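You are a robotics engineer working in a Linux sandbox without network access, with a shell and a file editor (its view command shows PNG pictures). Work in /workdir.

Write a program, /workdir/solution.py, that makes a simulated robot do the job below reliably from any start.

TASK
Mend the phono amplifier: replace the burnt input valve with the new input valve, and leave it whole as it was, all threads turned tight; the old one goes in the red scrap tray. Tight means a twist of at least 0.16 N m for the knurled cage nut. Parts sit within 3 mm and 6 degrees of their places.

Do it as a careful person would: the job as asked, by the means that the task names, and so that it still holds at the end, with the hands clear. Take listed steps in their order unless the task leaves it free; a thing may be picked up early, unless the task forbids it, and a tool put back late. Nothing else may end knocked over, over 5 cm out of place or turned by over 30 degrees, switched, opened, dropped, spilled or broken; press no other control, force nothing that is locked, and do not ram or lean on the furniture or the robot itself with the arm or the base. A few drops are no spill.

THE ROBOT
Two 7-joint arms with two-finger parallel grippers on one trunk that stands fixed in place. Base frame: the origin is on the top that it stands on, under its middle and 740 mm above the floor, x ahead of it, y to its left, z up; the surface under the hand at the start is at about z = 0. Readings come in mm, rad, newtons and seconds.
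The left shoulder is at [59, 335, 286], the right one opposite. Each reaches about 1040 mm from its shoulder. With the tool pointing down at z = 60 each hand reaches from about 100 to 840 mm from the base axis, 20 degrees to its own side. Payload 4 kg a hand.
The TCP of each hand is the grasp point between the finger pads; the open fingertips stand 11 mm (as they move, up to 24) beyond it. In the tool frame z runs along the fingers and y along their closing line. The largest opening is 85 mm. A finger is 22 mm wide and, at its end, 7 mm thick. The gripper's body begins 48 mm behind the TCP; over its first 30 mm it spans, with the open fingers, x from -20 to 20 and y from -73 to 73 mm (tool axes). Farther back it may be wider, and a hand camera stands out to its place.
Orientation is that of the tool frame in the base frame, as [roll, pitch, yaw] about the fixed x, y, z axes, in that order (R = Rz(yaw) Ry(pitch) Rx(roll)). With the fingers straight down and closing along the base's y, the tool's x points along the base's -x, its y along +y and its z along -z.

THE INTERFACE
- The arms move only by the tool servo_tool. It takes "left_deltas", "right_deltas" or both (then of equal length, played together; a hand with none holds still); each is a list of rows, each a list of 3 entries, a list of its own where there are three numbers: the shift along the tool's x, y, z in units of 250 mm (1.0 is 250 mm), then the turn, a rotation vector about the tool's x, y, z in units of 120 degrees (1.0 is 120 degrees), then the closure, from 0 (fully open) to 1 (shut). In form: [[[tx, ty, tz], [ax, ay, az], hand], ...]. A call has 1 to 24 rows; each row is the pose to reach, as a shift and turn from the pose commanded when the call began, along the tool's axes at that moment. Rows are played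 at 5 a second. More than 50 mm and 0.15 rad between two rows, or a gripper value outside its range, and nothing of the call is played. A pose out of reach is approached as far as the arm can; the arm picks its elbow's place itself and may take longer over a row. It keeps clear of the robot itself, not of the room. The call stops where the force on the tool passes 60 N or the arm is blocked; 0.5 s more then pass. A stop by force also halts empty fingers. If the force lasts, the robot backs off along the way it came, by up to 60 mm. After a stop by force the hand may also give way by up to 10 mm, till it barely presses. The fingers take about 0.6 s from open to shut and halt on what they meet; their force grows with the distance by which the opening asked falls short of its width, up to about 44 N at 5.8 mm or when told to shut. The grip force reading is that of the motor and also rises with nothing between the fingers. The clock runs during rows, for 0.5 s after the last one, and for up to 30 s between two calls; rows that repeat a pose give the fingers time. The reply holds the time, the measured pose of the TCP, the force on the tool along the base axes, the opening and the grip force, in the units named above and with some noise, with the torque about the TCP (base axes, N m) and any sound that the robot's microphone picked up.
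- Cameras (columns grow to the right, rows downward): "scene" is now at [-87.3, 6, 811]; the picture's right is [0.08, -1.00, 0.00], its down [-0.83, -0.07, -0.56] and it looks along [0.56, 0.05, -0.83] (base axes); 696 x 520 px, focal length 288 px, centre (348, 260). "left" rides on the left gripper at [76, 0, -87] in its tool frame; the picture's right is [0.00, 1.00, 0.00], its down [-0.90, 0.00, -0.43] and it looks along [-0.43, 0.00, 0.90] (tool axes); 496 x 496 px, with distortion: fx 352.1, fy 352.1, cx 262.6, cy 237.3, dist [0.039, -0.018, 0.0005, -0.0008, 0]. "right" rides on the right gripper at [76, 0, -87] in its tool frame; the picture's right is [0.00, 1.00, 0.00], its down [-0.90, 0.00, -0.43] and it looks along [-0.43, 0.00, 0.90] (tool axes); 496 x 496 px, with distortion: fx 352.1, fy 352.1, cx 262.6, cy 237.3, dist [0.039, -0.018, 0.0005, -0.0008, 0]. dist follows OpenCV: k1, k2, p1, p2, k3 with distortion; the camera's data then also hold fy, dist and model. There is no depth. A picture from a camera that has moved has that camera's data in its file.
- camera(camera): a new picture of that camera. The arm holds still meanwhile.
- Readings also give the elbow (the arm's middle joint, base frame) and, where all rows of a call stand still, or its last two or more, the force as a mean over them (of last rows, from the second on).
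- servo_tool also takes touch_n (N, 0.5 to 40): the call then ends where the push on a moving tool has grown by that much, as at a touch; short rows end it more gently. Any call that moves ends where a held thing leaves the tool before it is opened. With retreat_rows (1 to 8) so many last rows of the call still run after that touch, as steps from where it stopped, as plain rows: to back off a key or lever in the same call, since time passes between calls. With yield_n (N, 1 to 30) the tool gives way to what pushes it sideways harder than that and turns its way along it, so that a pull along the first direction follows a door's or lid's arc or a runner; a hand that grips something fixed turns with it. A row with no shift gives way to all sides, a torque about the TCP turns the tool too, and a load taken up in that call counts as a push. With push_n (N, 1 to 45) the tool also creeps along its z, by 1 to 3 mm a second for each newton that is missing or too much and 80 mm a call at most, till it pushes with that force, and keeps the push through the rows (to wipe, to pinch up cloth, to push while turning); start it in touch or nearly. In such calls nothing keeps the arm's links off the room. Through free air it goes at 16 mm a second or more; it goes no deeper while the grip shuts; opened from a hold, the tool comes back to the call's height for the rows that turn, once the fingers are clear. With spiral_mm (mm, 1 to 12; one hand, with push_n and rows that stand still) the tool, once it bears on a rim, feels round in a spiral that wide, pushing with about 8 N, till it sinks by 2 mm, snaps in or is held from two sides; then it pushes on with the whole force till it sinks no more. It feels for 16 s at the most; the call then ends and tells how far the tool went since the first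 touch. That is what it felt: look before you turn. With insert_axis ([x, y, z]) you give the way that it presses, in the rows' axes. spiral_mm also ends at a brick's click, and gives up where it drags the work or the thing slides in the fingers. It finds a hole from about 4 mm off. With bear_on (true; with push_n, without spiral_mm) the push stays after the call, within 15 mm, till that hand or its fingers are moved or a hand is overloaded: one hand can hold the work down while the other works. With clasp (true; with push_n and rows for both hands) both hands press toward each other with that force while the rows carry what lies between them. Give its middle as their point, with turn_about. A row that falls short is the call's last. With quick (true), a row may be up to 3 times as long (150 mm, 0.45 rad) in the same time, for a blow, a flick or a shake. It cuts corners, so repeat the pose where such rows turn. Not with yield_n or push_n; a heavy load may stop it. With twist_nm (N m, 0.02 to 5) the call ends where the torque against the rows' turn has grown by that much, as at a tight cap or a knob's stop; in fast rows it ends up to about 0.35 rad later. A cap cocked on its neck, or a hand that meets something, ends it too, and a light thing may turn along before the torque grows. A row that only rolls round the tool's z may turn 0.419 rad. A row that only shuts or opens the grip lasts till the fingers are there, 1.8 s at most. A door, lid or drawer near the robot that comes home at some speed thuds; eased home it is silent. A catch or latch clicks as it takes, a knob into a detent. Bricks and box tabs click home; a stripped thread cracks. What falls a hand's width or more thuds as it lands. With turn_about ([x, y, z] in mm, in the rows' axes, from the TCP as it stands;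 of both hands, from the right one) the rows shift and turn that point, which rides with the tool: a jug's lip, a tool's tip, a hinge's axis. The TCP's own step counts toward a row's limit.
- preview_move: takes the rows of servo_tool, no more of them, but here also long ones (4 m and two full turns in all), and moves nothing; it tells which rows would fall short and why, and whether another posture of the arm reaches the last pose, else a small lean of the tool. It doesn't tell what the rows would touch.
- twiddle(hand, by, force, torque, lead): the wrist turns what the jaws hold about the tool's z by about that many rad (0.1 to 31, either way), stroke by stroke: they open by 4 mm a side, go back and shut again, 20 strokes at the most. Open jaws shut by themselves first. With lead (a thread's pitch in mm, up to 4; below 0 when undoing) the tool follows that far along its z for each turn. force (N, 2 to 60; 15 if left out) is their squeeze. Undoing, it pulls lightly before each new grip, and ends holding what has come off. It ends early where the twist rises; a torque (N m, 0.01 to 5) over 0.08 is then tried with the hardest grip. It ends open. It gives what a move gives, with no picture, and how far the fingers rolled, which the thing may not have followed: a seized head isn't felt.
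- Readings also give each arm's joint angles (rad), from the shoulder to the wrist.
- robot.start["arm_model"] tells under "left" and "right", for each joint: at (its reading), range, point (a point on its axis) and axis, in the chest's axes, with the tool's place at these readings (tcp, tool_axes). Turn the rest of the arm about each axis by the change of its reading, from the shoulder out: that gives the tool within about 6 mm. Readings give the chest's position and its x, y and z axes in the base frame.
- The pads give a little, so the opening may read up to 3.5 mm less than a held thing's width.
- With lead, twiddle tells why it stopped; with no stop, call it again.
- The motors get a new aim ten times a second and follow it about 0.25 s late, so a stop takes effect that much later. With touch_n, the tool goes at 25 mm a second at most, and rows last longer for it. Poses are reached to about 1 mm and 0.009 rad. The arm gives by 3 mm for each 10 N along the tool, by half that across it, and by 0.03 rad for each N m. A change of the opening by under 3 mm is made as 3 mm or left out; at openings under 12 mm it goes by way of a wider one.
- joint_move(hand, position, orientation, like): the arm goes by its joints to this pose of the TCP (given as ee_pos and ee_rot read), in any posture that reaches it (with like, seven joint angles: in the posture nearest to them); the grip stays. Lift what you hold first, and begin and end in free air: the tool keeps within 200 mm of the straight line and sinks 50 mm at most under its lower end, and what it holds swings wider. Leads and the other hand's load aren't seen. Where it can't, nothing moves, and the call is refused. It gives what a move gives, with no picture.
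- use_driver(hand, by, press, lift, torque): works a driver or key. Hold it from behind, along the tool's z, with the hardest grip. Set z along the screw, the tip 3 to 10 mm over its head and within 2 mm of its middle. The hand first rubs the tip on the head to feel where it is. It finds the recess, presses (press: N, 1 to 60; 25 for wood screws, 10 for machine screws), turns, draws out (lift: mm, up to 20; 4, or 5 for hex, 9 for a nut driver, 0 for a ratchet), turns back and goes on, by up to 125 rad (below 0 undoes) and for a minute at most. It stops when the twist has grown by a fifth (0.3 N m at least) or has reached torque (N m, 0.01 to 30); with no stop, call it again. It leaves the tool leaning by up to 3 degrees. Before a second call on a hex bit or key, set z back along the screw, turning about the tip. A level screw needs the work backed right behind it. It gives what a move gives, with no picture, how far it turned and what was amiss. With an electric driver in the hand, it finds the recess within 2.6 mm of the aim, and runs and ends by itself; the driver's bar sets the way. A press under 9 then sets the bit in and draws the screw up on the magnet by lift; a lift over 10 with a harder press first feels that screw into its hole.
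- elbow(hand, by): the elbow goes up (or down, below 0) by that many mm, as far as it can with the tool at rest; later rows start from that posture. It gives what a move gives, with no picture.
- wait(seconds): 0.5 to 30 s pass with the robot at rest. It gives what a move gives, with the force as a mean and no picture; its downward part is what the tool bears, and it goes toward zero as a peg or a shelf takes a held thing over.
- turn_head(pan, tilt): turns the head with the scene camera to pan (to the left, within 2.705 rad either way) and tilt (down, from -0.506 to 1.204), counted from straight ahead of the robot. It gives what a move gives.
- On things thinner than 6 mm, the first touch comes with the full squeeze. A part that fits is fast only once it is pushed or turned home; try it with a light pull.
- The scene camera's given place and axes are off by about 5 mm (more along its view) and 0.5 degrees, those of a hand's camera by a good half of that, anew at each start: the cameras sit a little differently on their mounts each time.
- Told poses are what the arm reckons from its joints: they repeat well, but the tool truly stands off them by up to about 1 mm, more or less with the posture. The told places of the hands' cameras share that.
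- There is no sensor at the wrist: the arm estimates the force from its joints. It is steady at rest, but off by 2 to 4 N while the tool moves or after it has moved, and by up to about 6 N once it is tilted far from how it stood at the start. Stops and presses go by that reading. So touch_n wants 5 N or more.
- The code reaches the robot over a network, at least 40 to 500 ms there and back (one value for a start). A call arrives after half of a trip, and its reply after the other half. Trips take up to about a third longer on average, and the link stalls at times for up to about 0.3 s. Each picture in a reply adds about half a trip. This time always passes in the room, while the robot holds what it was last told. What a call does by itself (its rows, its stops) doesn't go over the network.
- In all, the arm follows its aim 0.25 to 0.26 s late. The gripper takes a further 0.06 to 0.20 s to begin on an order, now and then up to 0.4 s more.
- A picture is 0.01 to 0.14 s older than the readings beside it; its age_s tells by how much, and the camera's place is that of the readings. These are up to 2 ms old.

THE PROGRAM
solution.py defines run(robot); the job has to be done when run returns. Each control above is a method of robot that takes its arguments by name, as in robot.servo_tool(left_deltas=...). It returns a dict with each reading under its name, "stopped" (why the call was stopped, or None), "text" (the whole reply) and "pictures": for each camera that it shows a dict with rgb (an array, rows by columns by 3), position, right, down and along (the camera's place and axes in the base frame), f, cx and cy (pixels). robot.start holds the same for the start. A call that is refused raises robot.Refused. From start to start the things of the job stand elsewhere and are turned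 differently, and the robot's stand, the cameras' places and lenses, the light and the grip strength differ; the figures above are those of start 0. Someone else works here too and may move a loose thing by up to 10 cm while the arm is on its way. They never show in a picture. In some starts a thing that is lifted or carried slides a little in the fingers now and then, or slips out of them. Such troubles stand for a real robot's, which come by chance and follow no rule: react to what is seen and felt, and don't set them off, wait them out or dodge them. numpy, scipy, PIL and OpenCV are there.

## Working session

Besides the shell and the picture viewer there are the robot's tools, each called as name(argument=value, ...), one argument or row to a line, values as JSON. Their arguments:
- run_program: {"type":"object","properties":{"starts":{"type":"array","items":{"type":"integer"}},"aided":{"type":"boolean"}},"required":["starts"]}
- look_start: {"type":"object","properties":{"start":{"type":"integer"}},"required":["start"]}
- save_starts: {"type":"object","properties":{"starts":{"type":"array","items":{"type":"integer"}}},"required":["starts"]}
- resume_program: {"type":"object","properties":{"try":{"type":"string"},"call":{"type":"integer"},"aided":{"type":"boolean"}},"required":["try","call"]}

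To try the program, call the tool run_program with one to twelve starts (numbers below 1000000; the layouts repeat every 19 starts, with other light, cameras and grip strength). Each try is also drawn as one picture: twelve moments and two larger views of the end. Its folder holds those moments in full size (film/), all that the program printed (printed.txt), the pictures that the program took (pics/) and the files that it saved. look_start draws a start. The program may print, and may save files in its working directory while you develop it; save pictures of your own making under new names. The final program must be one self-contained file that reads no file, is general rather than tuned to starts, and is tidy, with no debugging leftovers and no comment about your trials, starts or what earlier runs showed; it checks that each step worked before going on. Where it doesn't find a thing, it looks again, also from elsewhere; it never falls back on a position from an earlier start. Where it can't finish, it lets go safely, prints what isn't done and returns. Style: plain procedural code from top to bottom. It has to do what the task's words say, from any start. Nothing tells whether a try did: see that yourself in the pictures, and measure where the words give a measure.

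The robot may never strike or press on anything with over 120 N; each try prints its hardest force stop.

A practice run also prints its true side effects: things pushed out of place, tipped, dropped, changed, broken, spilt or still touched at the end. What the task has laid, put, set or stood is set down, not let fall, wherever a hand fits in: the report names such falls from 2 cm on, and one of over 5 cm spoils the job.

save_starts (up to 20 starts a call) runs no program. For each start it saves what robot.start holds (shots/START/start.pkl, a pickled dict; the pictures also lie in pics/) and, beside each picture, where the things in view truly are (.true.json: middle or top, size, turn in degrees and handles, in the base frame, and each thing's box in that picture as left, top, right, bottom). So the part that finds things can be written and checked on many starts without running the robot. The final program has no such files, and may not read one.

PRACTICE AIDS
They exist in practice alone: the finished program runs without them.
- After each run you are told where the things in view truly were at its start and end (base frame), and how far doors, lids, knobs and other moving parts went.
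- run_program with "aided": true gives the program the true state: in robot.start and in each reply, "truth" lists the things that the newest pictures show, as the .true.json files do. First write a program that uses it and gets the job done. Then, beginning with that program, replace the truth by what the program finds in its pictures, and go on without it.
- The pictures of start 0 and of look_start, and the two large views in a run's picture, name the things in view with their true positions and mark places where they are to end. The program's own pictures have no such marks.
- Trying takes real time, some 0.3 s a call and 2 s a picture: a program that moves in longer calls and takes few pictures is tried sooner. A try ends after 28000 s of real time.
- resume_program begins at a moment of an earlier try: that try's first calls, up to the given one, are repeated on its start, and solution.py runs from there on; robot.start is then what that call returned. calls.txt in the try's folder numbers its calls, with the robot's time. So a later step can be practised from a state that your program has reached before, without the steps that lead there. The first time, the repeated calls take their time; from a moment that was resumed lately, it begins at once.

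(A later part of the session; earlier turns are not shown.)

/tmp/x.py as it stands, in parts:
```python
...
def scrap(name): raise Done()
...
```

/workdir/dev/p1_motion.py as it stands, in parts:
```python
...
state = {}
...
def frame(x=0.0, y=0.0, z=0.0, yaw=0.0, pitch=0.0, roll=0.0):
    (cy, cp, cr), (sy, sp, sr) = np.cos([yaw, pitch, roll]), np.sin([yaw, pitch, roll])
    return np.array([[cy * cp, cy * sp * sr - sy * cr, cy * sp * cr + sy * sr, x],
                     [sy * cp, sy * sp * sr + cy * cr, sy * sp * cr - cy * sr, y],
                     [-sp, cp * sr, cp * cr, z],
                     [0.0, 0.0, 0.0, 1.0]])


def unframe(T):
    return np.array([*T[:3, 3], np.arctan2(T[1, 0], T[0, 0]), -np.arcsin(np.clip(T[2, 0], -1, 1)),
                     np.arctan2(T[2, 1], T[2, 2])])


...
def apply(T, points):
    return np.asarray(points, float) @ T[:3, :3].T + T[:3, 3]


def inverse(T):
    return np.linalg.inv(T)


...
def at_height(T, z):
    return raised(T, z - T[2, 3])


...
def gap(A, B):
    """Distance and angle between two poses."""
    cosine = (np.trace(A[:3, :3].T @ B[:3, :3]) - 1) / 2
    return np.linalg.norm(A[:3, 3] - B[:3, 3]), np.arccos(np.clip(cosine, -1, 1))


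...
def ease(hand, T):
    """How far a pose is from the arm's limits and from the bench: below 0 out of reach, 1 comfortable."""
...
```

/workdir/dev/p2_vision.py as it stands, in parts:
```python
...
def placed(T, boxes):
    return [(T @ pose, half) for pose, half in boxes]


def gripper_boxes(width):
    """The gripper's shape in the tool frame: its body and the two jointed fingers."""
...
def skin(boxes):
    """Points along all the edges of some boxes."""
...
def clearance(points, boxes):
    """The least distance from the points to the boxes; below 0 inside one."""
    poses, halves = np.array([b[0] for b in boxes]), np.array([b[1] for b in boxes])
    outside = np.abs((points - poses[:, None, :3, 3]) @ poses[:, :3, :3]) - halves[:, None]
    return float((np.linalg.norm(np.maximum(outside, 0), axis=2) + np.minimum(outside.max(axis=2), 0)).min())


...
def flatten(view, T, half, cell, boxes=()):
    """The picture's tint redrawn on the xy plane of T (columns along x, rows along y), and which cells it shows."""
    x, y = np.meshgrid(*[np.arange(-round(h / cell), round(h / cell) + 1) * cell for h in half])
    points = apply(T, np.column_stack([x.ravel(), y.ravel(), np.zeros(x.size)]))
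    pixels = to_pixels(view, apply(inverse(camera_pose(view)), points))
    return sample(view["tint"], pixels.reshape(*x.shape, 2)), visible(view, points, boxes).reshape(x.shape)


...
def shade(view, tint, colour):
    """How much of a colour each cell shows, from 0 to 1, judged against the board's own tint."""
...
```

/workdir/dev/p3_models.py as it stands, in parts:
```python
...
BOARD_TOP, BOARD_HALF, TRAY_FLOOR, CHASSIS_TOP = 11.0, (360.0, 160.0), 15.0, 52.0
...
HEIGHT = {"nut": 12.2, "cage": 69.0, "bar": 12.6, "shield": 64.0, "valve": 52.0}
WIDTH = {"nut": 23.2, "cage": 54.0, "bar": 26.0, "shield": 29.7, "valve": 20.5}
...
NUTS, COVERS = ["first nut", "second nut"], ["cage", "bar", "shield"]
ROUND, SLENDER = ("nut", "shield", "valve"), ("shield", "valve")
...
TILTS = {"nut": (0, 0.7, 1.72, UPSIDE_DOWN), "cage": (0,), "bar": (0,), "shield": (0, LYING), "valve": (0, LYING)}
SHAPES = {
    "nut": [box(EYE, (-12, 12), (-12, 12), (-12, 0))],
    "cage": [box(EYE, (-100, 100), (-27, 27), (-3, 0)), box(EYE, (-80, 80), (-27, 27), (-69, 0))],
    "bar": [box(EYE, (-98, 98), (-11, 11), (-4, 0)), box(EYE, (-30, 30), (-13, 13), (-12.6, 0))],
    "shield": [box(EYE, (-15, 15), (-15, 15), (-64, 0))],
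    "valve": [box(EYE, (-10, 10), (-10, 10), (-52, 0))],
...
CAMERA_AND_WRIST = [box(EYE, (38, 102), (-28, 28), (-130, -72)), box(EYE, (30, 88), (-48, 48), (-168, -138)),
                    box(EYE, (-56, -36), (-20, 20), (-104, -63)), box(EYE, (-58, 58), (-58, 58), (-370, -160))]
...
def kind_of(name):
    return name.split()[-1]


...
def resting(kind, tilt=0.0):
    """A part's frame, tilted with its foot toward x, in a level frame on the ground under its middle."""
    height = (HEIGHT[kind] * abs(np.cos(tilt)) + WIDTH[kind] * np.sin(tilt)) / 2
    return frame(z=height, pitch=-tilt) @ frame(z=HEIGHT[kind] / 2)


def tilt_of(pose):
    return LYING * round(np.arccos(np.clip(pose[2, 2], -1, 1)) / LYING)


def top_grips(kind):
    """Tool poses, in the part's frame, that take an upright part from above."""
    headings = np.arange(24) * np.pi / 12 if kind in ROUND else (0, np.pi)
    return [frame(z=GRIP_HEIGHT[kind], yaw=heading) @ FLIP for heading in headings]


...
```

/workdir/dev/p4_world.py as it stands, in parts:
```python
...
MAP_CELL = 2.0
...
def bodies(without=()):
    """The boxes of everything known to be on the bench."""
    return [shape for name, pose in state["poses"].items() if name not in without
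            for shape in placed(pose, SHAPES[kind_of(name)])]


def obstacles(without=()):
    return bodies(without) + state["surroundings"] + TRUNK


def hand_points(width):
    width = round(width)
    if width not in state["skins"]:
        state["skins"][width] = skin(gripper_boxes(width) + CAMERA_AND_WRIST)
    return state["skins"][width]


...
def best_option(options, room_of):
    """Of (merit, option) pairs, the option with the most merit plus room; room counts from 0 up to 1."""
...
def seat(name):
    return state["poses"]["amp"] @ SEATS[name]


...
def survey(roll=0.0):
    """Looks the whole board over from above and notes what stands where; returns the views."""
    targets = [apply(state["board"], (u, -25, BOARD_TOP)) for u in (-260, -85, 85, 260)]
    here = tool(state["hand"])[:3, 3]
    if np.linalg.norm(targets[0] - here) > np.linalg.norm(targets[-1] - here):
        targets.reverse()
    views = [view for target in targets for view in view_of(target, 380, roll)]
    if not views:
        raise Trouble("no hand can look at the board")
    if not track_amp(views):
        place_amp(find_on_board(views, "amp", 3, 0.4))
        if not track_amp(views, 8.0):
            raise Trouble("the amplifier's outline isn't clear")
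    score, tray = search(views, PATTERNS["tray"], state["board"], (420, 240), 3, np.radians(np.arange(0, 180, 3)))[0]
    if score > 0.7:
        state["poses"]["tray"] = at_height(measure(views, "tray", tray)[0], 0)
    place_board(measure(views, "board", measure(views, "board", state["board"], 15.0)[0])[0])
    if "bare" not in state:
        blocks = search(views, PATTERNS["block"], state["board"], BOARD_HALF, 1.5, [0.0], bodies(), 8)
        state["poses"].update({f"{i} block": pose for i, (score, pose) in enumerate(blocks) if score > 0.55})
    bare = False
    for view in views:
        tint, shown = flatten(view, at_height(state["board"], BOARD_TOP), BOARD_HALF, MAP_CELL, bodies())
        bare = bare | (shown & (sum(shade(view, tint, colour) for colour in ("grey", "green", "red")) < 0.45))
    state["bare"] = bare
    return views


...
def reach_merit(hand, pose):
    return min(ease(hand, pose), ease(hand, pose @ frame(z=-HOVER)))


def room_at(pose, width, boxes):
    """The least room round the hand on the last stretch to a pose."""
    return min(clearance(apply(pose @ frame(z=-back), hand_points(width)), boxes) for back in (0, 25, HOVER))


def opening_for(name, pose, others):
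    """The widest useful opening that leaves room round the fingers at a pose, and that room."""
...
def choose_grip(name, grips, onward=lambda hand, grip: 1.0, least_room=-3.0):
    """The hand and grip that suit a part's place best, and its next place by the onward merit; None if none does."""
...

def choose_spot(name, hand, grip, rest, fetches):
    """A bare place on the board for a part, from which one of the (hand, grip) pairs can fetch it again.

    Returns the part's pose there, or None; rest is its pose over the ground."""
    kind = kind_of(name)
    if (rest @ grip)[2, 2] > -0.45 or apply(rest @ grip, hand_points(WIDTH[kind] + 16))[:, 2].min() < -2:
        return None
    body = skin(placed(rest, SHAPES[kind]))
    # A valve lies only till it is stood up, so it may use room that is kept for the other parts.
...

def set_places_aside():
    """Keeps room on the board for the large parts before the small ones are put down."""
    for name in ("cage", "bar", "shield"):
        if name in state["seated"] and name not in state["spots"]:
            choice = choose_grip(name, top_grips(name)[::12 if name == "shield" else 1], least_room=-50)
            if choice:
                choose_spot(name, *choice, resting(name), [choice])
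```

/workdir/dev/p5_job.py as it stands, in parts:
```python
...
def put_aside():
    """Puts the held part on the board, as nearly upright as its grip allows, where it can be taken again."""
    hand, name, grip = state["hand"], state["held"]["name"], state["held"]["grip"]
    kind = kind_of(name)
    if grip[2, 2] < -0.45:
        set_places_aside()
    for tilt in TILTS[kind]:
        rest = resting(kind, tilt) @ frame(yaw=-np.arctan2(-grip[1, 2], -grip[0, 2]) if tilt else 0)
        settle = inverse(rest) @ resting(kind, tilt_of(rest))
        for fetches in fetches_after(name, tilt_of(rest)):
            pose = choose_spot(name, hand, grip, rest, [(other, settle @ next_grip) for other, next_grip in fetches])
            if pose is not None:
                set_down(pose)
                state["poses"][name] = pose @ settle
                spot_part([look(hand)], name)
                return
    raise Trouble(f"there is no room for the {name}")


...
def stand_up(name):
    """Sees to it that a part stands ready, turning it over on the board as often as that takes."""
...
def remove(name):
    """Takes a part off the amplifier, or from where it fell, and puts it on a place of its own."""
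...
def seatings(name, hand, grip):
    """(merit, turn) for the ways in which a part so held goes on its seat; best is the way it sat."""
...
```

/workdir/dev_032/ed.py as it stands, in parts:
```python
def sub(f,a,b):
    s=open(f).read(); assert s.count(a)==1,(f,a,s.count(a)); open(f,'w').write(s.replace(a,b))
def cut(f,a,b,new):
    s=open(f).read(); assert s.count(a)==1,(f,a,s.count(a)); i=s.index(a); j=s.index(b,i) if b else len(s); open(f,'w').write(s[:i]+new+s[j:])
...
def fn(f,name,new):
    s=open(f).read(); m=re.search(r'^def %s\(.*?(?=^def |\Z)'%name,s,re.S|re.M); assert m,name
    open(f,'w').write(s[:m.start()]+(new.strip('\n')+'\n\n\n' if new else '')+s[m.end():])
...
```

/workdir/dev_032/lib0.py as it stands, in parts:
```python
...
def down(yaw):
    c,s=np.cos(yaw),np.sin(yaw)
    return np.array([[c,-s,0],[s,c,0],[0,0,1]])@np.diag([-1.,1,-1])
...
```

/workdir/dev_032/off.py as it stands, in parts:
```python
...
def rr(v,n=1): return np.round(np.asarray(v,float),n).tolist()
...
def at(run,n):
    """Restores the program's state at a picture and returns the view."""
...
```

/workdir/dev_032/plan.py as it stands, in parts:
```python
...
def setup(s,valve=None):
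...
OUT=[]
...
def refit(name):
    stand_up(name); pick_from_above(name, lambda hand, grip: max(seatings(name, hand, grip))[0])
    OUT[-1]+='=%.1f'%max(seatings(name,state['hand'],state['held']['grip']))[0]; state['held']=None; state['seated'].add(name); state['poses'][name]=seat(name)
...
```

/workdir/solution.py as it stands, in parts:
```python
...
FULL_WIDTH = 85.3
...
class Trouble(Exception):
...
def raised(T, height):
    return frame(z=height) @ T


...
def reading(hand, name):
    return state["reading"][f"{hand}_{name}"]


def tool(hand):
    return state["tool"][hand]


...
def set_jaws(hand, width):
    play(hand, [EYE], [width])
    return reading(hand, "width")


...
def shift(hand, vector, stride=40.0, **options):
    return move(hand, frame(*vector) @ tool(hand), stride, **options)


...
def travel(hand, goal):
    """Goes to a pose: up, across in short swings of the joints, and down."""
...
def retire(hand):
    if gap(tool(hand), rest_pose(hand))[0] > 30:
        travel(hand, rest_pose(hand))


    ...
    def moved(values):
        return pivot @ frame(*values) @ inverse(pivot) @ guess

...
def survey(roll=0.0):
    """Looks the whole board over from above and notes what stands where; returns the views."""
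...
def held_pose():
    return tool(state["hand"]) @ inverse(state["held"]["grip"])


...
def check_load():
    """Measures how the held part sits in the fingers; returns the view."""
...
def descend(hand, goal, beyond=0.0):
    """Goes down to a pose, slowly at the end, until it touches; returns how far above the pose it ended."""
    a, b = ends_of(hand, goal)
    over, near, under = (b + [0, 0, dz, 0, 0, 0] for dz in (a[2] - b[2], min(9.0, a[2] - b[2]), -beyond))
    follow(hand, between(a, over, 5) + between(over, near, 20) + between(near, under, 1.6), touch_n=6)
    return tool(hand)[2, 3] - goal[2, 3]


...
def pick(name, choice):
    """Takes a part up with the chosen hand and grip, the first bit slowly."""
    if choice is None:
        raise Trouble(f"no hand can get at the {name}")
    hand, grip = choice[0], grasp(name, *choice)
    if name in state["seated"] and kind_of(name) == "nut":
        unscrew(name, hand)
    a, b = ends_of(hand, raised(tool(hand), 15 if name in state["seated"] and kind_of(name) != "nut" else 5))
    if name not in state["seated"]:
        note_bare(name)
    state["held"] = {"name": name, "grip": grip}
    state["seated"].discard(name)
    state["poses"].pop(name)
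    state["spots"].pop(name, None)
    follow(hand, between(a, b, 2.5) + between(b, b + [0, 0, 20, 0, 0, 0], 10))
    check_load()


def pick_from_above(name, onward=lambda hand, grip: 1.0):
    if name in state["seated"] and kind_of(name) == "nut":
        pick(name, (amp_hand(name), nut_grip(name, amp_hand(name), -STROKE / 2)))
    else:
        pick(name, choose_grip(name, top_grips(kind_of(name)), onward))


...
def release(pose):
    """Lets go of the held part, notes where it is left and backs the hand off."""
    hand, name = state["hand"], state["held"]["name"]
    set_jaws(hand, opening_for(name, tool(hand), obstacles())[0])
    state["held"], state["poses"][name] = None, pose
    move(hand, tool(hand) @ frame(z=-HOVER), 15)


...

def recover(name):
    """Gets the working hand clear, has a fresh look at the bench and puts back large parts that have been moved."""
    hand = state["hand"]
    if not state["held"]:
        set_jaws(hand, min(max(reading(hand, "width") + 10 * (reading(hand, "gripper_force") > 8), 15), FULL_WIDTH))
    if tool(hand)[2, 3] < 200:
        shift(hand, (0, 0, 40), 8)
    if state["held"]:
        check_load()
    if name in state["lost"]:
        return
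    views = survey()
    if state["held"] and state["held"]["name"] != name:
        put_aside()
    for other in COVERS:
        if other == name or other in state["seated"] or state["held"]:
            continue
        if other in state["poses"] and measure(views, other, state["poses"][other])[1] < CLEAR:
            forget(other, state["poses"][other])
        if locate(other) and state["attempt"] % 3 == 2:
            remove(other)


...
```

```bash
cd /workdir/dev; cat > /tmp/t2.py <<'EOF'
import sys; sys.path[:0]=['/workdir/dev','/tmp']
from off import *
import off, collections
at('042_start83',203)
name='cage'; kind='cage'; hand=state['hand']; grip=state['held']['grip']; rest=resting('cage')
body = skin(placed(rest, SHAPES[kind]))
kept = [spot for other, spot in state["spots"].items() if other != name]
saved, fetching = ([shape for spot in kept for shape in spot[key]] for key in ("body", "hand"))
present, things = obstacles((name,)), bodies((name,)) + saved
column = np.vstack([body * [1, 1, 0] + [0, 0, height] for height in (8, HEIGHT["cage"], 110)])
grid = np.array([(u, v) for u in range(-340, 341, 20) for v in range(-140, 141, 14)], float)
free = ndimage.distance_transform_edt(np.pad(state["bare"][1:-1, 1:-1], 1)) * MAP_CELL
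C=collections.Counter()
for yaw in np.arange(0, 2 * np.pi, np.pi/12):
    cells = np.round((grid[:, None] + apply(frame(yaw=yaw), body)[:, :2] + BOARD_HALF) / MAP_CELL).astype(int)
    cells = np.clip(cells, 0, np.array(free.shape[::-1]) - 1)
    margins = free[cells[..., 1], cells[..., 0]].min(axis=1)
    for (u, v), margin in zip(grid[margins > 3], margins[margins > 3]):
        pose = state["board"] @ frame(u, v, BOARD_TOP, yaw) @ rest
        merit = reach_merit(hand, pose @ grip); ml=reach_merit('left',pose@grip)
        level=pose@inverse(rest)
        a=clearance(apply(level, column), things); b=clearance(apply(level, body), things + fetching)
        c=room_at(pose@grip,70,present); d=room_at(pose@grip,70,present+saved)
        key=(margin>8,merit>.05,ml>.05,a>8,b>8,c>6,d>6); C[key]+=1
        if merit>.05 and min(a,b)>2 and d>0: print(u,v,round(np.degrees(yaw)),rr([margin,merit,a,b,c,d],2))
print('margin,right,left,column,fetch,hand,hand+saved')
for k,v in C.most_common(25): print([int(x) for x in k],v)
print(rr(unframe(state['board']),2))
EOF
python /tmp/t2.py; cat /tmp/pp.py; grep -n camera ../runs/041_start83/calls.txt | awk '{print $1}' | tr '\n' ' '
```

```text
60.0 28.0 135 [29.73, 0.14, 21.08, 11.19, 18.81, 18.81]
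60.0 42.0 135 [28.0, 0.18, 15.22, 5.02, 23.02, 23.02]
80.0 28.0 135 [24.0, 0.09, 10.93, 2.07, 25.26, 25.26]
60.0 28.0 315 [29.73, 1.0, 21.08, 11.19, 18.79, 18.79]
60.0 42.0 315 [28.0, 1.0, 15.22, 5.02, 23.05, 23.05]
80.0 0.0 315 [15.23, 1.0, 13.6, 5.86, 22.37, 22.37]
80.0 14.0 315 [24.08, 1.0, 20.53, 11.6, 24.39, 24.39]
80.0 28.0 315 [24.0, 1.0, 10.93, 2.07, 25.37, 25.37]
60.0 28.0 330 [11.31, 1.0, 8.97, 2.53, 17.96, 17.96]
80.0 14.0 330 [14.0, 1.0, 11.35, 4.48, 28.2, 28.2]
margin,right,left,column,fetch,hand,hand+saved
[1, 1, 1, 0, 0, 1, 1] 161
[0, 1, 1, 0, 0, 1, 1] 80
[1, 1, 0, 0, 0, 1, 1] 77
[1, 0, 1, 0, 0, 1, 1] 54
[0, 0, 0, 1, 1, 0, 0] 35
[1, 0, 0, 1, 1, 0, 0] 33
[0, 1, 0, 0, 0, 1, 1] 33
[0, 0, 1, 0, 0, 1, 1] 32
[1, 0, 1, 1, 1, 0, 0] 21
[0, 0, 1, 1, 1, 0, 0] 19
[1, 1, 1, 1, 0, 1, 1] 10
[0, 0, 0, 0, 0, 1, 1] 5
[0, 0, 1, 1, 1, 1, 1] 5
[0, 0, 0, 1, 1, 1, 1] 4
[1, 0, 0, 1, 1, 1, 1] 4
[0, 1, 0, 0, 0, 0, 0] 4
[1, 0, 1, 1, 1, 1, 1] 4
[0, 1, 1, 0, 0, 0, 0] 4
[0, 0, 1, 0, 1, 0, 0] 3
[1, 1, 0, 1, 0, 1, 1] 3
[0, 0, 0, 0, 0, 0, 0] 2
[0, 1, 1, 1, 0, 0, 0] 2
[1, 0, 1, 1, 0, 1, 1] 2
[0, 0, 1, 0, 0, 0, 0] 2
[1, 1, 1, 1, 1, 1, 1] 2
[416.74, -33.15, 0.0, 0.76, 0.0, -0.0]
# pp.py run cols scale call...   (pictures of a run without hooks, by call number)
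import sys,glob,os,cv2,numpy as np
def pics(run):
    run='/workdir/runs/'+run
    calls=[int(l.split()[0]) for l in open(run+'/calls.txt') if l.split() and l.split()[-1]=='camera']
    ps=[p for p in sorted(glob.glob(run+'/pics/*.png'),key=lambda p:int(os.path.basename(p).split('_')[0])) if not os.path.basename(p).startswith('000')]
    return dict(zip(calls,ps))
if __name__=='__main__':
    P=pics(sys.argv[1]); cols=int(sys.argv[2]); sc=float(sys.argv[3]); ims=[]
    for n in sys.argv[4:]:
        f=P[int(n)]; im=cv2.imread(f)
        if 'scene' not in f: im=im[::-1,::-1]
        im=cv2.resize(im,None,fx=sc,fy=sc,interpolation=cv2.INTER_CUBIC if sc>1 else cv2.INTER_AREA); cv2.putText(im,n,(3,14),0,.5,(0,255,255),1); ims.append(im)
    h=max(i.shape[0] for i in ims); w=max(i.shape[1] for i in ims)
    W=np.zeros((h*((len(ims)+cols-1)//cols),w*cols,3),np.uint8)
    for k,i in enumerate(ims): W[h*(k//cols):h*(k//cols)+i.shape[0],w*(k%cols):w*(k%cols)+i.shape[1]]=i
    cv2.imwrite('/tmp/m.png',W)
14:14 20:20 24:24 28:28 31:31 35:35 47:47 51:51 55:55 58:58 62:62 66:66 70:70 74:74 78:78 82:82 86:86 89:89 91:91 94:94 98:98 103:103 117:117 119:119 122:122 129:129 134:134 139:139 153:153 158:158 163:163 168:168 182:182 189:189 194:194 199:199 203:203 205:205 210:210 215:215 219:219 222:222 223:223 226:226 229:229 233:233 238:238 239:239 242:242 247:247 251:251 254:254 255:255 258:258 261:261 265:265 270:270 271:271 274:274 279:279 283:283 286:286 287:287 290:290 293:293 297:297 302:302 303:303 306:306 311:311 315:315 318:318 
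```

```bash
cd /workdir/dev; cat ed.py; sed -n 338,362p p4_world.py; cat build.sh xb.sh res.py; cat /tmp/f3.py
```

```text
def sub(f,a,b):
    s=open(f).read(); assert s.count(a)==1,(f,a,s.count(a)); open(f,'w').write(s.replace(a,b))
def cut(f,a,b,new):
    s=open(f).read(); assert s.count(a)==1,(f,a,s.count(a)); i=s.index(a); j=s.index(b,i) if b else len(s); open(f,'w').write(s[:i]+new+s[j:])
import re
def fn(f,name,new):
    s=open(f).read(); m=re.search(r'^def %s\(.*?(?=^def |\Z)'%name,s,re.S|re.M); assert m,name
    open(f,'w').write(s[:m.start()]+(new.strip('\n')+'\n\n\n' if new else '')+s[m.end():])
M,V,D,W,J='p1_motion.py','p2_vision.py','p3_models.py','p4_world.py','p5_job.py'


def best_match(views, name, guesses, least=None):
    """The pose that fits a part's edges best, from guesses of which the first is favoured; None if none fits."""
    matches = [(None, least or (FAINT if kind_of(name) == "nut" else CLEAR))]
    for guess in guesses:
        pose, quality = measure(views, name, measure(views, name, guess, 4.5)[0], 1.5)
        if is_apart(name, pose):
            matches.append((pose, quality + 0.04 * (guess is guesses[0])))
    return max(matches, key=lambda match: match[1])[0]


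def around(kind, pose):
    """Guesses near a pose; for a nut also with its other face foremost."""
    poses = [pose] + [pose @ frame(z=-HEIGHT[kind], roll=np.pi)] * (kind == "nut")
    return [frame(x, y) @ guess for x, y in ((0, 0), (6, 0), (-6, 0), (0, 6), (0, -6)) for guess in poses]


def match_lying(views, name, centre, reach, pins=np.zeros(3)):
    """The pose of a round part that lies near a place; None if there is none."""
    kind, boxes, matches = kind_of(name), bodies((name,)), []
    for ground in grounds_near(centre, reach):
        layers = lying_pattern(name, ground)
        _, rough = search(views, layers, frame(*centre[:2]), (reach + 38, reach + 38), 1.0,
                          np.radians(np.arange(0, 360, 5)), boxes)[0]
#!/bin/bash
cd /workdir/dev; cat p1_motion.py p2_vision.py p3_models.py p4_world.py p5_job.py > ../solution.py; [ "$1" = final ] || cat hooks.py >> ../solution.py; python -m py_compile ../solution.py
#!/bin/bash
cd /workdir/dev; cat p1_motion.py p2_vision.py p3_models.py p4_world.py p5_job.py res.py $1 hooks.py > ../solution.py
def restore(robot, run, n, start):
    import pickle
    d=pickle.load(open(f'/workdir/runs/{run}/st{n:04d}.pkl','rb')); state.clear(); state.update(d)
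    s=pickle.load(open(f'/workdir/shots/{start%19}/start.pkl','rb'))
    if 'arm_model' not in robot.start: robot.start['arm_model']=s['arm_model']
    state.setdefault('snapped',False); state.setdefault('attempt',0)
    state.update({'robot':robot,'reading':{},'skins':{}}); note_readings(robot.start); call('wait',seconds=0.5)
    state.setdefault('bare',np.ones((161,361),bool))
_travel0, _follow0, _run0 = travel, follow, run
FI={}
def truth_of(name):
    look('scene'); key={'nut':'nut','cage':'valve cage','bar':'bar','shield':'shield'}.get(kind_of(name),name.split()[0]+' input')
    return [(_r(t['centre'],0),_r(apply(inverse(state['poses']['amp']),t['centre'])[:2],0),t.get('tilt'),t.get('yaw')) for t in state['reading'].get('truth',[]) if key in t['name'] and 'centre' in t and not(key!='nut' and 'nut' in t['name'])]
def drop(hand,tag):
    name=state['held']['name']; D=frame(*FI['rng'].normal(0,1.5,2),0); w=WIDTH[kind_of(name)]+6
    z=held_pose()[2,3]-HEIGHT[kind_of(name)]
    play(hand,[EYE,D,D],[state['asked'][hand],w,w]); set_jaws(hand,0); shift(hand,(0,0,15))
    log('@@ drop',name,FI['n'][name],tag,'z%.0f t%.0f'%(z,state['reading']['clock']),truth_of(name))
def follow(hand, places, **o):
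    held=state['held']
    if held and hand==state['hand'] and held is not FI.get('last'):
        FI['last']=held; name=held['name']; FI['n'][name]=FI['n'].get(name,0)+1
        key=(name,'fit') if FI.get('fit') and (name,'fit') in FI['plan'] else (name,FI['n'][name])
        if key in FI['plan']:
            FI['plan'].remove(key)
            if FI['rng'].uniform()<PLIFT:
                h=FI['rng'].uniform(10,60); a=place_of(tool(hand)); b=a+[0,0,h,0,0,0]; m=a+[0,0,min(h,15),0,0,0]
                _follow0(hand,between(a,m,2.5)+between(m,b,10)); drop(hand,'lift%.0f'%h); return {'stopped':None}
            FI['carry']=held
    return _follow0(hand,places,**o)
def travel(hand, goal):
    if state['held'] and state['held'] is FI.pop('carry',None):
        a,b=ends_of(hand,goal); way=clear_way(hand,a,b); f=float(FI['rng'].uniform(0,FMAX))
        _travel0(hand,pose_at(way[int(round(f*(len(way)-1)))])); drop(hand,'f%.2f'%f); check_grip()
    return _travel0(hand,goal)
_refit0=refit
def refit(name):
    FI['fit']=True; return _refit0(name)
def run(robot):
    rng=np.random.default_rng(int(abs(robot.start['left_ee_pos'][0]*10)+abs(robot.start['right_ee_pos'][1]*10))+SEED)
    names=list(rng.choice(POOL,NDROP,replace=False))
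    FI.update(rng=rng,n={},plan=[(str(n),1 if n=='burnt valve' else int(rng.integers(1,3))) for n in names])
    FI['plan']+=[(str(n),'fit') for n in rng.choice([p for p in POOL if p!='burnt valve'],NFIT,replace=False)]
    log('@@ plan',FI['plan']); _run0(robot)
SEED,NDROP,PLIFT,FMAX,POOL=2,4,0.7,0.3,['cage','bar','shield','new valve','burnt valve','first nut','second nut']
NFIT=2
```

```bash
cd /workdir/dev; cp -r /workdir/dev /tmp/dev_041_backup; cat > /tmp/e.py <<'EOF'
from ed import *
fn(W,'choose_spot','''
def choose_spot(name, hand, grip, rest, fetches, squeeze=0):
    """A bare place on the board for a part, from which one of the (hand, grip) pairs can fetch it again.

    Returns the part's pose there, or None; rest is its pose over the ground. With a squeeze of 1 less room is left
    round it, and with 2 it may also take room that is kept for parts that aren't needed soon."""
    kind, spare, step = kind_of(name), 4 if squeeze else 8, 0.5 if squeeze else 1
    if (rest @ grip)[2, 2] > -0.45 or apply(rest @ grip, hand_points(WIDTH[kind] + 16))[:, 2].min() < -2:
        return None
    body = skin(placed(rest, SHAPES[kind]))
    waived = {name, *NUTS, *state["seated"]} if squeeze > 1 else {name}
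    # A valve lies only till it is stood up, so it may use room that is kept for the other parts.
    kept = [spot for other, spot in state["spots"].items()
            if other not in waived and not (kind == "valve" and tilt_of(rest))]
    saved, fetching = ([shape for spot in kept for shape in spot[key]] for key in ("body", "hand"))
    present, things = obstacles((name,)), bodies((name,)) + saved
    column = np.vstack([body * [1, 1, 0] + [0, 0, height] for height in (8, HEIGHT["cage"], 110)])
    foot = body[body[:, 2] < 25] if squeeze else body
    grid = np.array([(u, v) for u in np.arange(-340, 341, 20 * step) for v in np.arange(-140, 141, 14 * step)], float)
    free, options = ndimage.distance_transform_edt(np.pad(state["bare"][1:-1, 1:-1], 1)) * MAP_CELL, []
    for yaw in np.arange(0, 2 * np.pi, np.pi / 6 if kind in ROUND and not tilt_of(rest) else step * np.pi / 12):
        cells = np.round((grid[:, None] + apply(frame(yaw=yaw), foot)[:, :2] + BOARD_HALF) / MAP_CELL).astype(int)
        cells = np.clip(cells, 0, np.array(free.shape[::-1]) - 1)
        margins = free[cells[..., 1], cells[..., 0]].min(axis=1)
        for (u, v), margin in zip(grid[margins > spare], margins[margins > spare]):
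            pose = state["board"] @ frame(u, v, BOARD_TOP, yaw) @ rest
            merit = reach_merit(hand, pose @ grip)
            if merit > 0.05 and all(gap(pose, other)[0] > 5 * spare for other in state["shunned"]):
                next_hand, next_grip = max(fetches, key=lambda fetch: ease(fetch[0], pose @ fetch[1]))
                merit = min(merit, reach_merit(next_hand, pose @ next_grip), 0.8)
                if merit > 0.05:
                    options.append((merit + min(margin, 30) / 60 - gap(pose, seat(name))[0] / 500,
                                    (pose, pose @ next_grip)))

    def room_of(option):
        level = option[0] @ inverse(rest)
        room = min(clearance(apply(level, column), things), clearance(apply(level, body), things + fetching)) - spare
        for T, boxes in ((option[0] @ grip, present), (option[1], present + saved)):
            if room >= 0:
                room = min(room, room_at(T, WIDTH[kind] + 16, boxes) + 2 - spare)
        return room / 5

    choice = best_option(options, room_of)
    if choice is None:
        return None
    state["spots"][name] = {"body": placed(choice[0], SHAPES[kind]),
                            "hand": placed(choice[1], gripper_boxes(WIDTH[kind] + 16) + CAMERA_AND_WRIST)}
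    return choice[0]
''')
fn(W,'set_places_aside','''
def set_places_aside():
    """Keeps room on the board for the large parts before the small ones are put down."""
    for name in COVERS:
        for squeeze in (0, 1):
            if name in state["seated"] and name not in state["spots"]:
                choice = choose_grip(name, top_grips(name)[::12 if name == "shield" else 1], least_room=-50)
                if choice:
                    choose_spot(name, *choice, resting(name), [choice], squeeze)
''')
sub(W,'''    bare = False
    for view in views:
        tint, shown = flatten(view, at_height(state["board"], BOARD_TOP), BOARD_HALF, MAP_CELL, bodies())
        bare = bare | (shown & (sum(shade(view, tint, colour) for colour in ("grey", "green", "red")) < 0.45))
    state["bare"] = bare
''','''    bare, unseen = False, True
    for view in views:
        tint, shown = flatten(view, at_height(state["board"], BOARD_TOP), BOARD_HALF, MAP_CELL, bodies())
        bare = bare | (shown & (sum(shade(view, tint, colour) for colour in ("grey", "green", "red")) < 0.45))
        unseen = unseen & ~shown
    state["bare"] = bare | (unseen & state.get("bare", False))
''')
sub(J,'''    for tilt in TILTS[kind]:
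        rest =''','''    for squeeze, tilt in [(squeeze, tilt) for squeeze in range(3) for tilt in TILTS[kind]]:
        rest =''')
sub(J,'''            pose = choose_spot(name, hand, grip, rest, [(other, settle @ next_grip) for other, next_grip in fetches])
''','''            fetches = [(other, settle @ next_grip) for other, next_grip in fetches]
            pose = choose_spot(name, hand, grip, rest, fetches, squeeze)
''')
EOF
PYTHONPATH=. python /tmp/e.py; tail -c 200 p4_world.py | cat -A | tail -5
cat > /tmp/stress.py <<'EOF'
import sys; sys.path[:0]=['/workdir/dev']
import plan; from plan import *
import off
G=vars(off); _cs=G['choose_spot']; LOG=[]
def cs(name,hand,grip,rest,fetches,squeeze=0):
    t=time.time(); r=_cs(name,hand,grip,rest,fetches,squeeze)
    if squeeze and time.time()-t>0.05: LOG.append('%s@%d%s%s(%.0fs)'%(name[:4],squeeze,'' if state['held'] and state['held']['name']==name else 'r','+' if r is not None else '-',time.time()-t))
    return r
G['choose_spot']=cs
def jog(rng,name,big):
    P=state['poses'][name]
    for _ in range(200):
        a=rng.uniform(0,7); d=rng.uniform(30,100) if big else rng.uniform(0,4)
        Q=frame(d*np.cos(a),d*np.sin(a))@P
        pts=skin(placed(Q,SHAPES[kind_of(name)]))
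        if clearance(pts,bodies((name,)))>4 and np.all(np.abs(apply(inverse(state['board']),pts)[:,:2])<BOARD_HALF): state['poses'][name]=Q; return
def whole(s,seed):
    rng=np.random.default_rng(seed*100+s); setup(s); OUT.clear(); LOG.clear(); covers = ["first nut", "second nut", "cage", "bar", "shield"]; t=time.time()
    state['attempt']=0
    try:
        stand_up('new valve'); jog(rng,'new valve',False)
        for n in covers:
            if n=='cage':
                for k in ['new valve']+covers[:2]: jog(rng,k,rng.uniform()<.6)
            remove(n); jog(rng,n,False)
        scrap('burnt valve')
        for n in ['new valve']+covers[::-1]: plan.refit(n)
        res='ok'
    except Trouble as e: res='!!!!! '+str(e)
    return f"{s} {seed} {res} {' '.join(LOG)} {time.time()-t:.0f}s"
if __name__=='__main__':
    from multiprocessing import Pool
    jobs=[(s,seed) for seed in range(int(sys.argv[1]),int(sys.argv[2])) for s in range(19)]
    with Pool() as p:
        for r in p.starmap(whole,jobs,1): print(r)
EOF
nproc; export OMP_NUM_THREADS=1 OPENBLAS_NUM_THREADS=1; time timeout 560 python /tmp/stress.py 0 2
```

```text
ice = choose_grip(name, top_grips(name)[::12 if name == "shield" else 1], least_room=-50)$
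                if choice:$
                    choose_spot(name, *choice, resting(name), [choice], squeeze)$
$
$
2
0 0 ok  15s
1 0 ok  25s
2 0 ok  22s
3 0 ok cage@1+(4s) 22s
4 0 ok cage@1+(3s) 19s
5 0 ok cage@1+(12s) 32s
6 0 ok  16s
7 0 ok  15s
8 0 ok  24s
9 0 ok  25s
10 0 ok  15s
11 0 !!!!! no hand new valve  16s
12 0 ok  16s
13 0 ok  15s
14 0 ok  22s
15 0 ok  20s
16 0 ok  16s
17 0 ok bar@1+(20s) 47s
18 0 ok  17s
0 1 ok  16s
1 1 ok  24s
2 1 ok  20s
3 1 ok cage@1+(3s) 21s
4 1 ok  15s
5 1 ok  20s
6 1 ok  18s
7 1 ok  17s
8 1 ok  25s
9 1 ok  19s
10 1 ok  16s
11 1 ok  17s
12 1 ok  16s
13 1 ok  25s
14 1 ok  22s
15 1 ok  21s
16 1 ok  16s
17 1 ok  17s
18 1 ok  17s
real	6m24.639s
user	12m40.483s
sys	0m2.306s
```

```bash
cd /workdir/dev; cat > /tmp/t3.py <<'EOF'
import sys; sys.path[:0]=['/workdir/dev','/tmp']
import stress; from stress import *
print(stress.whole(11,0)); print(OUT)
P=state['poses']['new valve']; print(rr(unframe(P),2), rr(apply(inverse(state['board']),P[:3,3])), state['hands'])
for h in state['hands']:
    print(h,[(round(reach_merit(h,P@g),2),round(opening_for('new valve',P@g,obstacles(('new valve',)))[1]),round(max(seatings('new valve',h,g))[0],2)) for g in top_grips('valve')])
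print({k:rr(apply(inverse(state['board']),v[:3,3]),0) for k,v in state['poses'].items()})
EOF
python /tmp/t3.py
```

```text
11 0 !!!!! no hand new valve  16s
['new:L1.0/11~0>0.2L', 'new:R0.2/11~46>0.8', 'fir:R0.9/4>1.0', 'sec:R0.5/4>0.9', 'cag:R1.0/21>1.0', 'bar:R1.0/10>0.7', 'shi:R1.0/10>1.0', 'bur:R1.0/10>1.0']
[463.52, -189.43, 63.0, -0.0, -0.0, 0.0] [-222.4, 51.5, 63.0] ['right', 'left']
right [(np.float64(-0.47), -23, 1.0), (np.float64(-0.96), -27, 1.0), (np.float64(-0.79), -27, 1.0), (np.float64(-0.3), -26, 1.0), (np.float64(0.17), -27, 1.0), (np.float64(0.53), -27, 1.0), (np.float64(0.85), -23, 1.0), (1.0, -18, 1.0), (1.0, -14, 1.0), (1.0, -11, 1.0), (1.0, -14, 1.0), (1.0, -18, 1.0), (1.0, -23, 1.0), (1.0, -27, 1.0), (1.0, -27, 1.0), (1.0, -26, 1.0), (1.0, -27, 1.0), (1.0, -27, 1.0), (1.0, -23, 1.0), (1.0, -18, 1.0), (1.0, -14, 1.0), (np.float64(0.74), -11, 1.0), (np.float64(0.41), -14, 1.0), (np.float64(0.0), -18, 1.0)]
left [(np.float64(-0.25), -23, 1.0), (np.float64(-0.02), -27, 1.0), (np.float64(0.18), -27, 1.0), (np.float64(0.36), -26, 1.0), (np.float64(0.52), -27, 1.0), (np.float64(0.65), -27, 1.0), (np.float64(0.68), -23, 1.0), (np.float64(0.68), -18, 1.0), (np.float64(0.68), -14, 1.0), (np.float64(0.68), -11, 1.0), (np.float64(0.68), -14, 1.0), (np.float64(0.68), -18, 1.0), (np.float64(0.65), -23, 1.0), (np.float64(0.52), -27, 1.0), (np.float64(0.37), -27, 1.0), (np.float64(0.18), -26, 1.0), (np.float64(-0.02), -27, 1.0), (np.float64(-0.24), -27, 1.0), (np.float64(-0.48), -23, 1.0), (np.float64(-0.73), -18, 1.0), (np.float64(-0.99), -14, 1.0), (np.float64(-0.99), -11, 1.0), (np.float64(-0.74), -14, 1.0), (np.float64(-0.49), -18, 1.0)]
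{'tray': [261.0, 13.0, 0.0], 'amp': [-17.0, -17.0, 0.0], '0 block': [-230.0, -105.0, 0.0], '1 block': [-170.0, -105.0, 0.0], '2 block': [170.0, -105.0, 0.0], '3 block': [230.0, -105.0, 0.0], 'new valve': [-222.0, 51.0, 63.0], 'first nut': [-299.0, -82.0, 23.0], 'second nut': [144.0, 54.0, 23.0], 'cage': [-222.0, 54.0, 80.0], 'bar': [199.0, 115.0, 24.0], 'shield': [-183.0, -25.0, 75.0], 'burnt valve': [238.0, 26.0, 25.0]}
```

```bash
cd /workdir/dev; cat > /tmp/e.py <<'EOF'
from ed import *
sub(W,'''    column = np.vstack([body * [1, 1, 0] + [0, 0, height] for height in (8, HEIGHT["cage"], 110)])
''','''    column = np.vstack([body * [1, side, 0] + [0, 0, z] for side, z in ((0, 8), (1, 8), (1, HEIGHT["cage"]), (1, 110))])
''')
sub(J,'''    state["held"] = {"name": name, "grip": grip}
    state["seated"].discard(name)
    state["poses"].pop(name)
''','''    state["held"] = {"name": name, "grip": grip, "origin": state["poses"].pop(name)}
    state["seated"].discard(name)
''')
cut(J,'def recover(name):','''    if name in state["lost"]:
        return
    views = survey()''','''def back_off():
    """Opens the working hand unless it carries a part, and lifts it clear."""
    hand = state["hand"]
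    if not state["held"]:
        set_jaws(hand, min(max(reading(hand, "width") + 10 * (reading(hand, "gripper_force") > 8), 15), FULL_WIDTH))
    if tool(hand)[2, 3] < 200:
        shift(hand, (0, 0, 40), 8)
    if state["held"]:
        check_load()


def recover(name):
    """Has a fresh look at the bench after a mishap and puts back large parts that have been moved."""
    back_off()
''')
fn(J,'let_go','''
def put_back():
    """Lowers the held part where it was taken from until it bears on something, and leaves it there."""
    hand, goal = state["hand"], state["held"]["origin"] @ state["held"]["grip"]
    travel(hand, raised(goal, 90))
    descend(hand, goal, 8)
    release(held_pose())


def let_go():
    """Leaves whatever is still held on the board or where it came from, and takes both hands out of the way."""
    for action in (back_off, put_aside, back_off, put_back, lambda: retire("left"), lambda: retire("right")):
        try:
            if state["held"] or action not in (put_aside, put_back):
                action()
        except (Trouble, state["robot"].Refused) as trouble:
            print(trouble)
''')
EOF
PYTHONPATH=. python /tmp/e.py; awk 'length>120' p?_*.py; ./build.sh final; grep -n -B3 -A3 "^# The job" ../solution.py; python /tmp/t3.py 2>&1 | head -1; export OMP_NUM_THREADS=1 OPENBLAS_NUM_THREADS=1; time timeout 500 python /tmp/stress.py 2 4 | grep -v "ok  "
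```

```text
1282-                    choose_spot(name, *choice, resting(name), [choice], squeeze)
1283-
1284-
1285:# The job
1286-
1287-def descend(hand, goal, beyond=0.0):
1288-    """Goes down to a pose, slowly at the end, until it touches; returns how far above the pose it ended."""
11 0 ok cage@1+(8s) 25s
1 2 ok cage@1+(24s) 53s
10 2 !!!!! no hand new valve cage@1+(10s) 26s
8 3 ok cage@1+(9s) 37s
15 3 ok bar@1+(8s) 31s
17 3 ok cage@1+(4s) 23s
real	7m3.260s
user	13m55.717s
sys	0m2.815s
```

```bash
cd /workdir/dev; sed -i 's/whole(11,0)/whole(10,2)/' /tmp/t3.py; python /tmp/t3.py | sed 's/np.float64//g'
```

```text
10 2 !!!!! no hand new valve cage@1+(9s) 24s
['new:L1.0/3~0>0.8L', 'new:L0.5/11~46>1.0', 'fir:L0.7/4>1.0', 'sec:L0.9/4>0.9', 'cag:L1.0/21>0.9', 'bar:L1.0/10>1.0', 'shi:L1.0/12>1.0', 'bur:L1.0/17>1.0']
[350.71, 104.36, 63.0, 0.8, -0.0, 0.0] [74.4, -59.3, 63.0] ['left', 'right']
left [(1.0, -9, 1.0), (1.0, -9, 1.0), (1.0, -9, 1.0), (1.0, -10, 1.0), (1.0, -9, 1.0), (1.0, -5, 1.0), (1.0, -5, 1.0), (1.0, -9, 1.0), (1.0, -10, 1.0), (1.0, -9, 1.0), (1.0, -9, 1.0), (1.0, -9, 1.0), (1.0, -9, 1.0), (1.0, -9, 1.0), ((0.76), -9, 1.0), ((0.43), -10, 1.0), ((0.1), -9, 1.0), ((-0.39), -5, 1.0), ((-0.92), -5, 1.0), ((-0.79), -9, 1.0), ((-0.26), -10, 1.0), ((0.18), -9, 1.0), ((0.51), -9, 1.0), ((0.84), -9, 1.0)]
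right [((-0.84), -9, 1.0), ((-0.99), -9, 1.0), ((-0.59), -9, 1.0), ((-0.19), -10, 1.0), ((0.2), -9, 1.0), ((0.56), -5, 1.0), ((0.89), -5, 1.0), (1.0, -9, 1.0), (1.0, -10, 1.0), (1.0, -9, 1.0), (1.0, -9, 1.0), (1.0, -9, 1.0), (1.0, -9, 1.0), (1.0, -9, 1.0), (1.0, -9, 1.0), (1.0, -10, 1.0), (1.0, -9, 1.0), (1.0, -5, 1.0), (1.0, -5, 1.0), (1.0, -9, 1.0), ((0.69), -10, 1.0), ((0.34), -9, 1.0), ((-0.04), -9, 1.0), ((-0.43), -9, 1.0)]
{'tray': [261.0, 17.0, 0.0], 'amp': [-61.0, -38.0, 0.0], '0 block': [-230.0, -105.0, 0.0], '2 block': [170.0, -105.0, 0.0], '3 block': [230.0, -105.0, 0.0], 'new valve': [74.0, -59.0, 63.0], 'first nut': [66.0, 84.0, 23.0], 'second nut': [96.0, 123.0, 23.0], 'cage': [120.0, -70.0, 80.0], 'bar': [-178.0, 113.0, 24.0], 'shield': [-41.0, -123.0, 75.0], 'burnt valve': [235.0, 23.0, 25.0]}
```

```bash
cd /workdir/dev; cat > /tmp/e.py <<'EOF'
from ed import *
sub(J,'''        pick(name, choose_grip(name, top_grips(kind_of(name)), onward))
''','''        pick(name, choose_grip(name, top_grips(kind_of(name)), onward, -3 - max(2 * state["attempt"] - 4, 0)))
''')
EOF
PYTHONPATH=. python /tmp/e.py; awk 'length>120' p?_*.py; ./build.sh final; cp ../solution.py ../final_043.py; diff ../final_041.py ../solution.py | head -150; python -m pyflakes ../solution.py 2>&1 | head
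```

```text
913c913
<     bare = False
---
>     bare, unseen = False, True
917c917,918
<     state["bare"] = bare
---
>         unseen = unseen & ~shown
>     state["bare"] = bare | (unseen & state.get("bare", False))
1225c1226
< def choose_spot(name, hand, grip, rest, fetches):
---
> def choose_spot(name, hand, grip, rest, fetches, squeeze=0):
1228,1229c1229,1231
<     Returns the part's pose there, or None; rest is its pose over the ground."""
<     kind = kind_of(name)
---
>     Returns the part's pose there, or None; rest is its pose over the ground. With a squeeze of 1 less room is left
>     round it, and with 2 it may also take room that is kept for parts that aren't needed soon."""
>     kind, spare, step = kind_of(name), 4 if squeeze else 8, 0.5 if squeeze else 1
1232a1235
>     waived = {name, *NUTS, *state["seated"]} if squeeze > 1 else {name}
1234c1237,1238
<     kept = [spot for other, spot in state["spots"].items() if other != name and not (kind == "valve" and tilt_of(rest))]
---
>     kept = [spot for other, spot in state["spots"].items()
>             if other not in waived and not (kind == "valve" and tilt_of(rest))]
1237,1238c1241,1243
<     column = np.vstack([body * [1, 1, 0] + [0, 0, height] for height in (8, HEIGHT["cage"], 110)])
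<     grid = np.array([(u, v) for u in range(-340, 341, 20) for v in range(-140, 141, 14)], float)
---
>     column = np.vstack([body * [1, side, 0] + [0, 0, z] for side, z in ((0, 8), (1, 8), (1, HEIGHT["cage"]), (1, 110))])
>     foot = body[body[:, 2] < 25] if squeeze else body
>     grid = np.array([(u, v) for u in np.arange(-340, 341, 20 * step) for v in np.arange(-140, 141, 14 * step)], float)
1240,1241c1245,1246
<     for yaw in np.arange(0, 2 * np.pi, np.pi / (6 if kind in ROUND and not tilt_of(rest) else 12)):
<         cells = np.round((grid[:, None] + apply(frame(yaw=yaw), body)[:, :2] + BOARD_HALF) / MAP_CELL).astype(int)
---
>     for yaw in np.arange(0, 2 * np.pi, np.pi / 6 if kind in ROUND and not tilt_of(rest) else step * np.pi / 12):
>         cells = np.round((grid[:, None] + apply(frame(yaw=yaw), foot)[:, :2] + BOARD_HALF) / MAP_CELL).astype(int)
1244c1249
<         for (u, v), margin in zip(grid[margins > 8], margins[margins > 8]):
---
>         for (u, v), margin in zip(grid[margins > spare], margins[margins > spare]):
1247c1252
<             if merit > 0.05 and all(gap(pose, other)[0] > 40 for other in state["shunned"]):
---
>             if merit > 0.05 and all(gap(pose, other)[0] > 5 * spare for other in state["shunned"]):
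1256c1261
<         room = min(clearance(apply(level, column), things), clearance(apply(level, body), things + fetching)) - 8
---
>         room = min(clearance(apply(level, column), things), clearance(apply(level, body), things + fetching)) - spare
1259c1264
<                 room = min(room, room_at(T, WIDTH[kind] + 16, boxes) - 6)
---
>                 room = min(room, room_at(T, WIDTH[kind] + 16, boxes) + 2 - spare)
1272,1276c1277,1282
<     for name in ("cage", "bar", "shield"):
<         if name in state["seated"] and name not in state["spots"]:
<             choice = choose_grip(name, top_grips(name)[::12 if name == "shield" else 1], least_room=-50)
<             if choice:
<                 choose_spot(name, *choice, resting(name), [choice])
---
>     for name in COVERS:
>         for squeeze in (0, 1):
>             if name in state["seated"] and name not in state["spots"]:
>                 choice = choose_grip(name, top_grips(name)[::12 if name == "shield" else 1], least_room=-50)
>                 if choice:
>                     choose_spot(name, *choice, resting(name), [choice], squeeze)
1383c1389
<     state["held"] = {"name": name, "grip": grip}
---
>     state["held"] = {"name": name, "grip": grip, "origin": state["poses"].pop(name)}
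1385d1390
<     state["poses"].pop(name)
1395c1400
<         pick(name, choose_grip(name, top_grips(kind_of(name)), onward))
---
>         pick(name, choose_grip(name, top_grips(kind_of(name)), onward, -3 - max(2 * state["attempt"] - 4, 0)))
1469c1474
<     for tilt in TILTS[kind]:
---
>     for squeeze, tilt in [(squeeze, tilt) for squeeze in range(3) for tilt in TILTS[kind]]:
1473c1478,1479
<             pose = choose_spot(name, hand, grip, rest, [(other, settle @ next_grip) for other, next_grip in fetches])
---
>             fetches = [(other, settle @ next_grip) for other, next_grip in fetches]
>             pose = choose_spot(name, hand, grip, rest, fetches, squeeze)
1684,1685c1690,1691
< def recover(name):
<     """Gets the working hand clear, has a fresh look at the bench and puts back large parts that have been moved."""
---
> def back_off():
>     """Opens the working hand unless it carries a part, and lifts it clear."""
1692a1699,1703
> 
> 
> def recover(name):
>     """Has a fresh look at the bench after a mishap and puts back large parts that have been moved."""
>     back_off()
1707,1711c1718,1723
< def let_go():
<     """Leaves whatever is still held on the bench and takes both hands out of the way."""
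<     def lower_and_open():
<         descend(state["hand"], at_height(tool(state["hand"]), 30))
<         release(held_pose())
---
> def put_back():
>     """Lowers the held part where it was taken from until it bears on something, and leaves it there."""
>     hand, goal = state["hand"], state["held"]["origin"] @ state["held"]["grip"]
>     travel(hand, raised(goal, 90))
>     descend(hand, goal, 8)
>     release(held_pose())
1713c1725,1728
<     for action in (put_aside, put_aside, lower_and_open, lambda: retire("left"), lambda: retire("right")):
---
> 
> def let_go():
>     """Leaves whatever is still held on the board or where it came from, and takes both hands out of the way."""
>     for action in (back_off, put_aside, back_off, put_back, lambda: retire("left"), lambda: retire("right")):
1715c1730
<             if state["held"] or action not in (put_aside, lower_and_open):
---
>             if state["held"] or action not in (put_aside, put_back):
python3.13: No module named pyflakes
```

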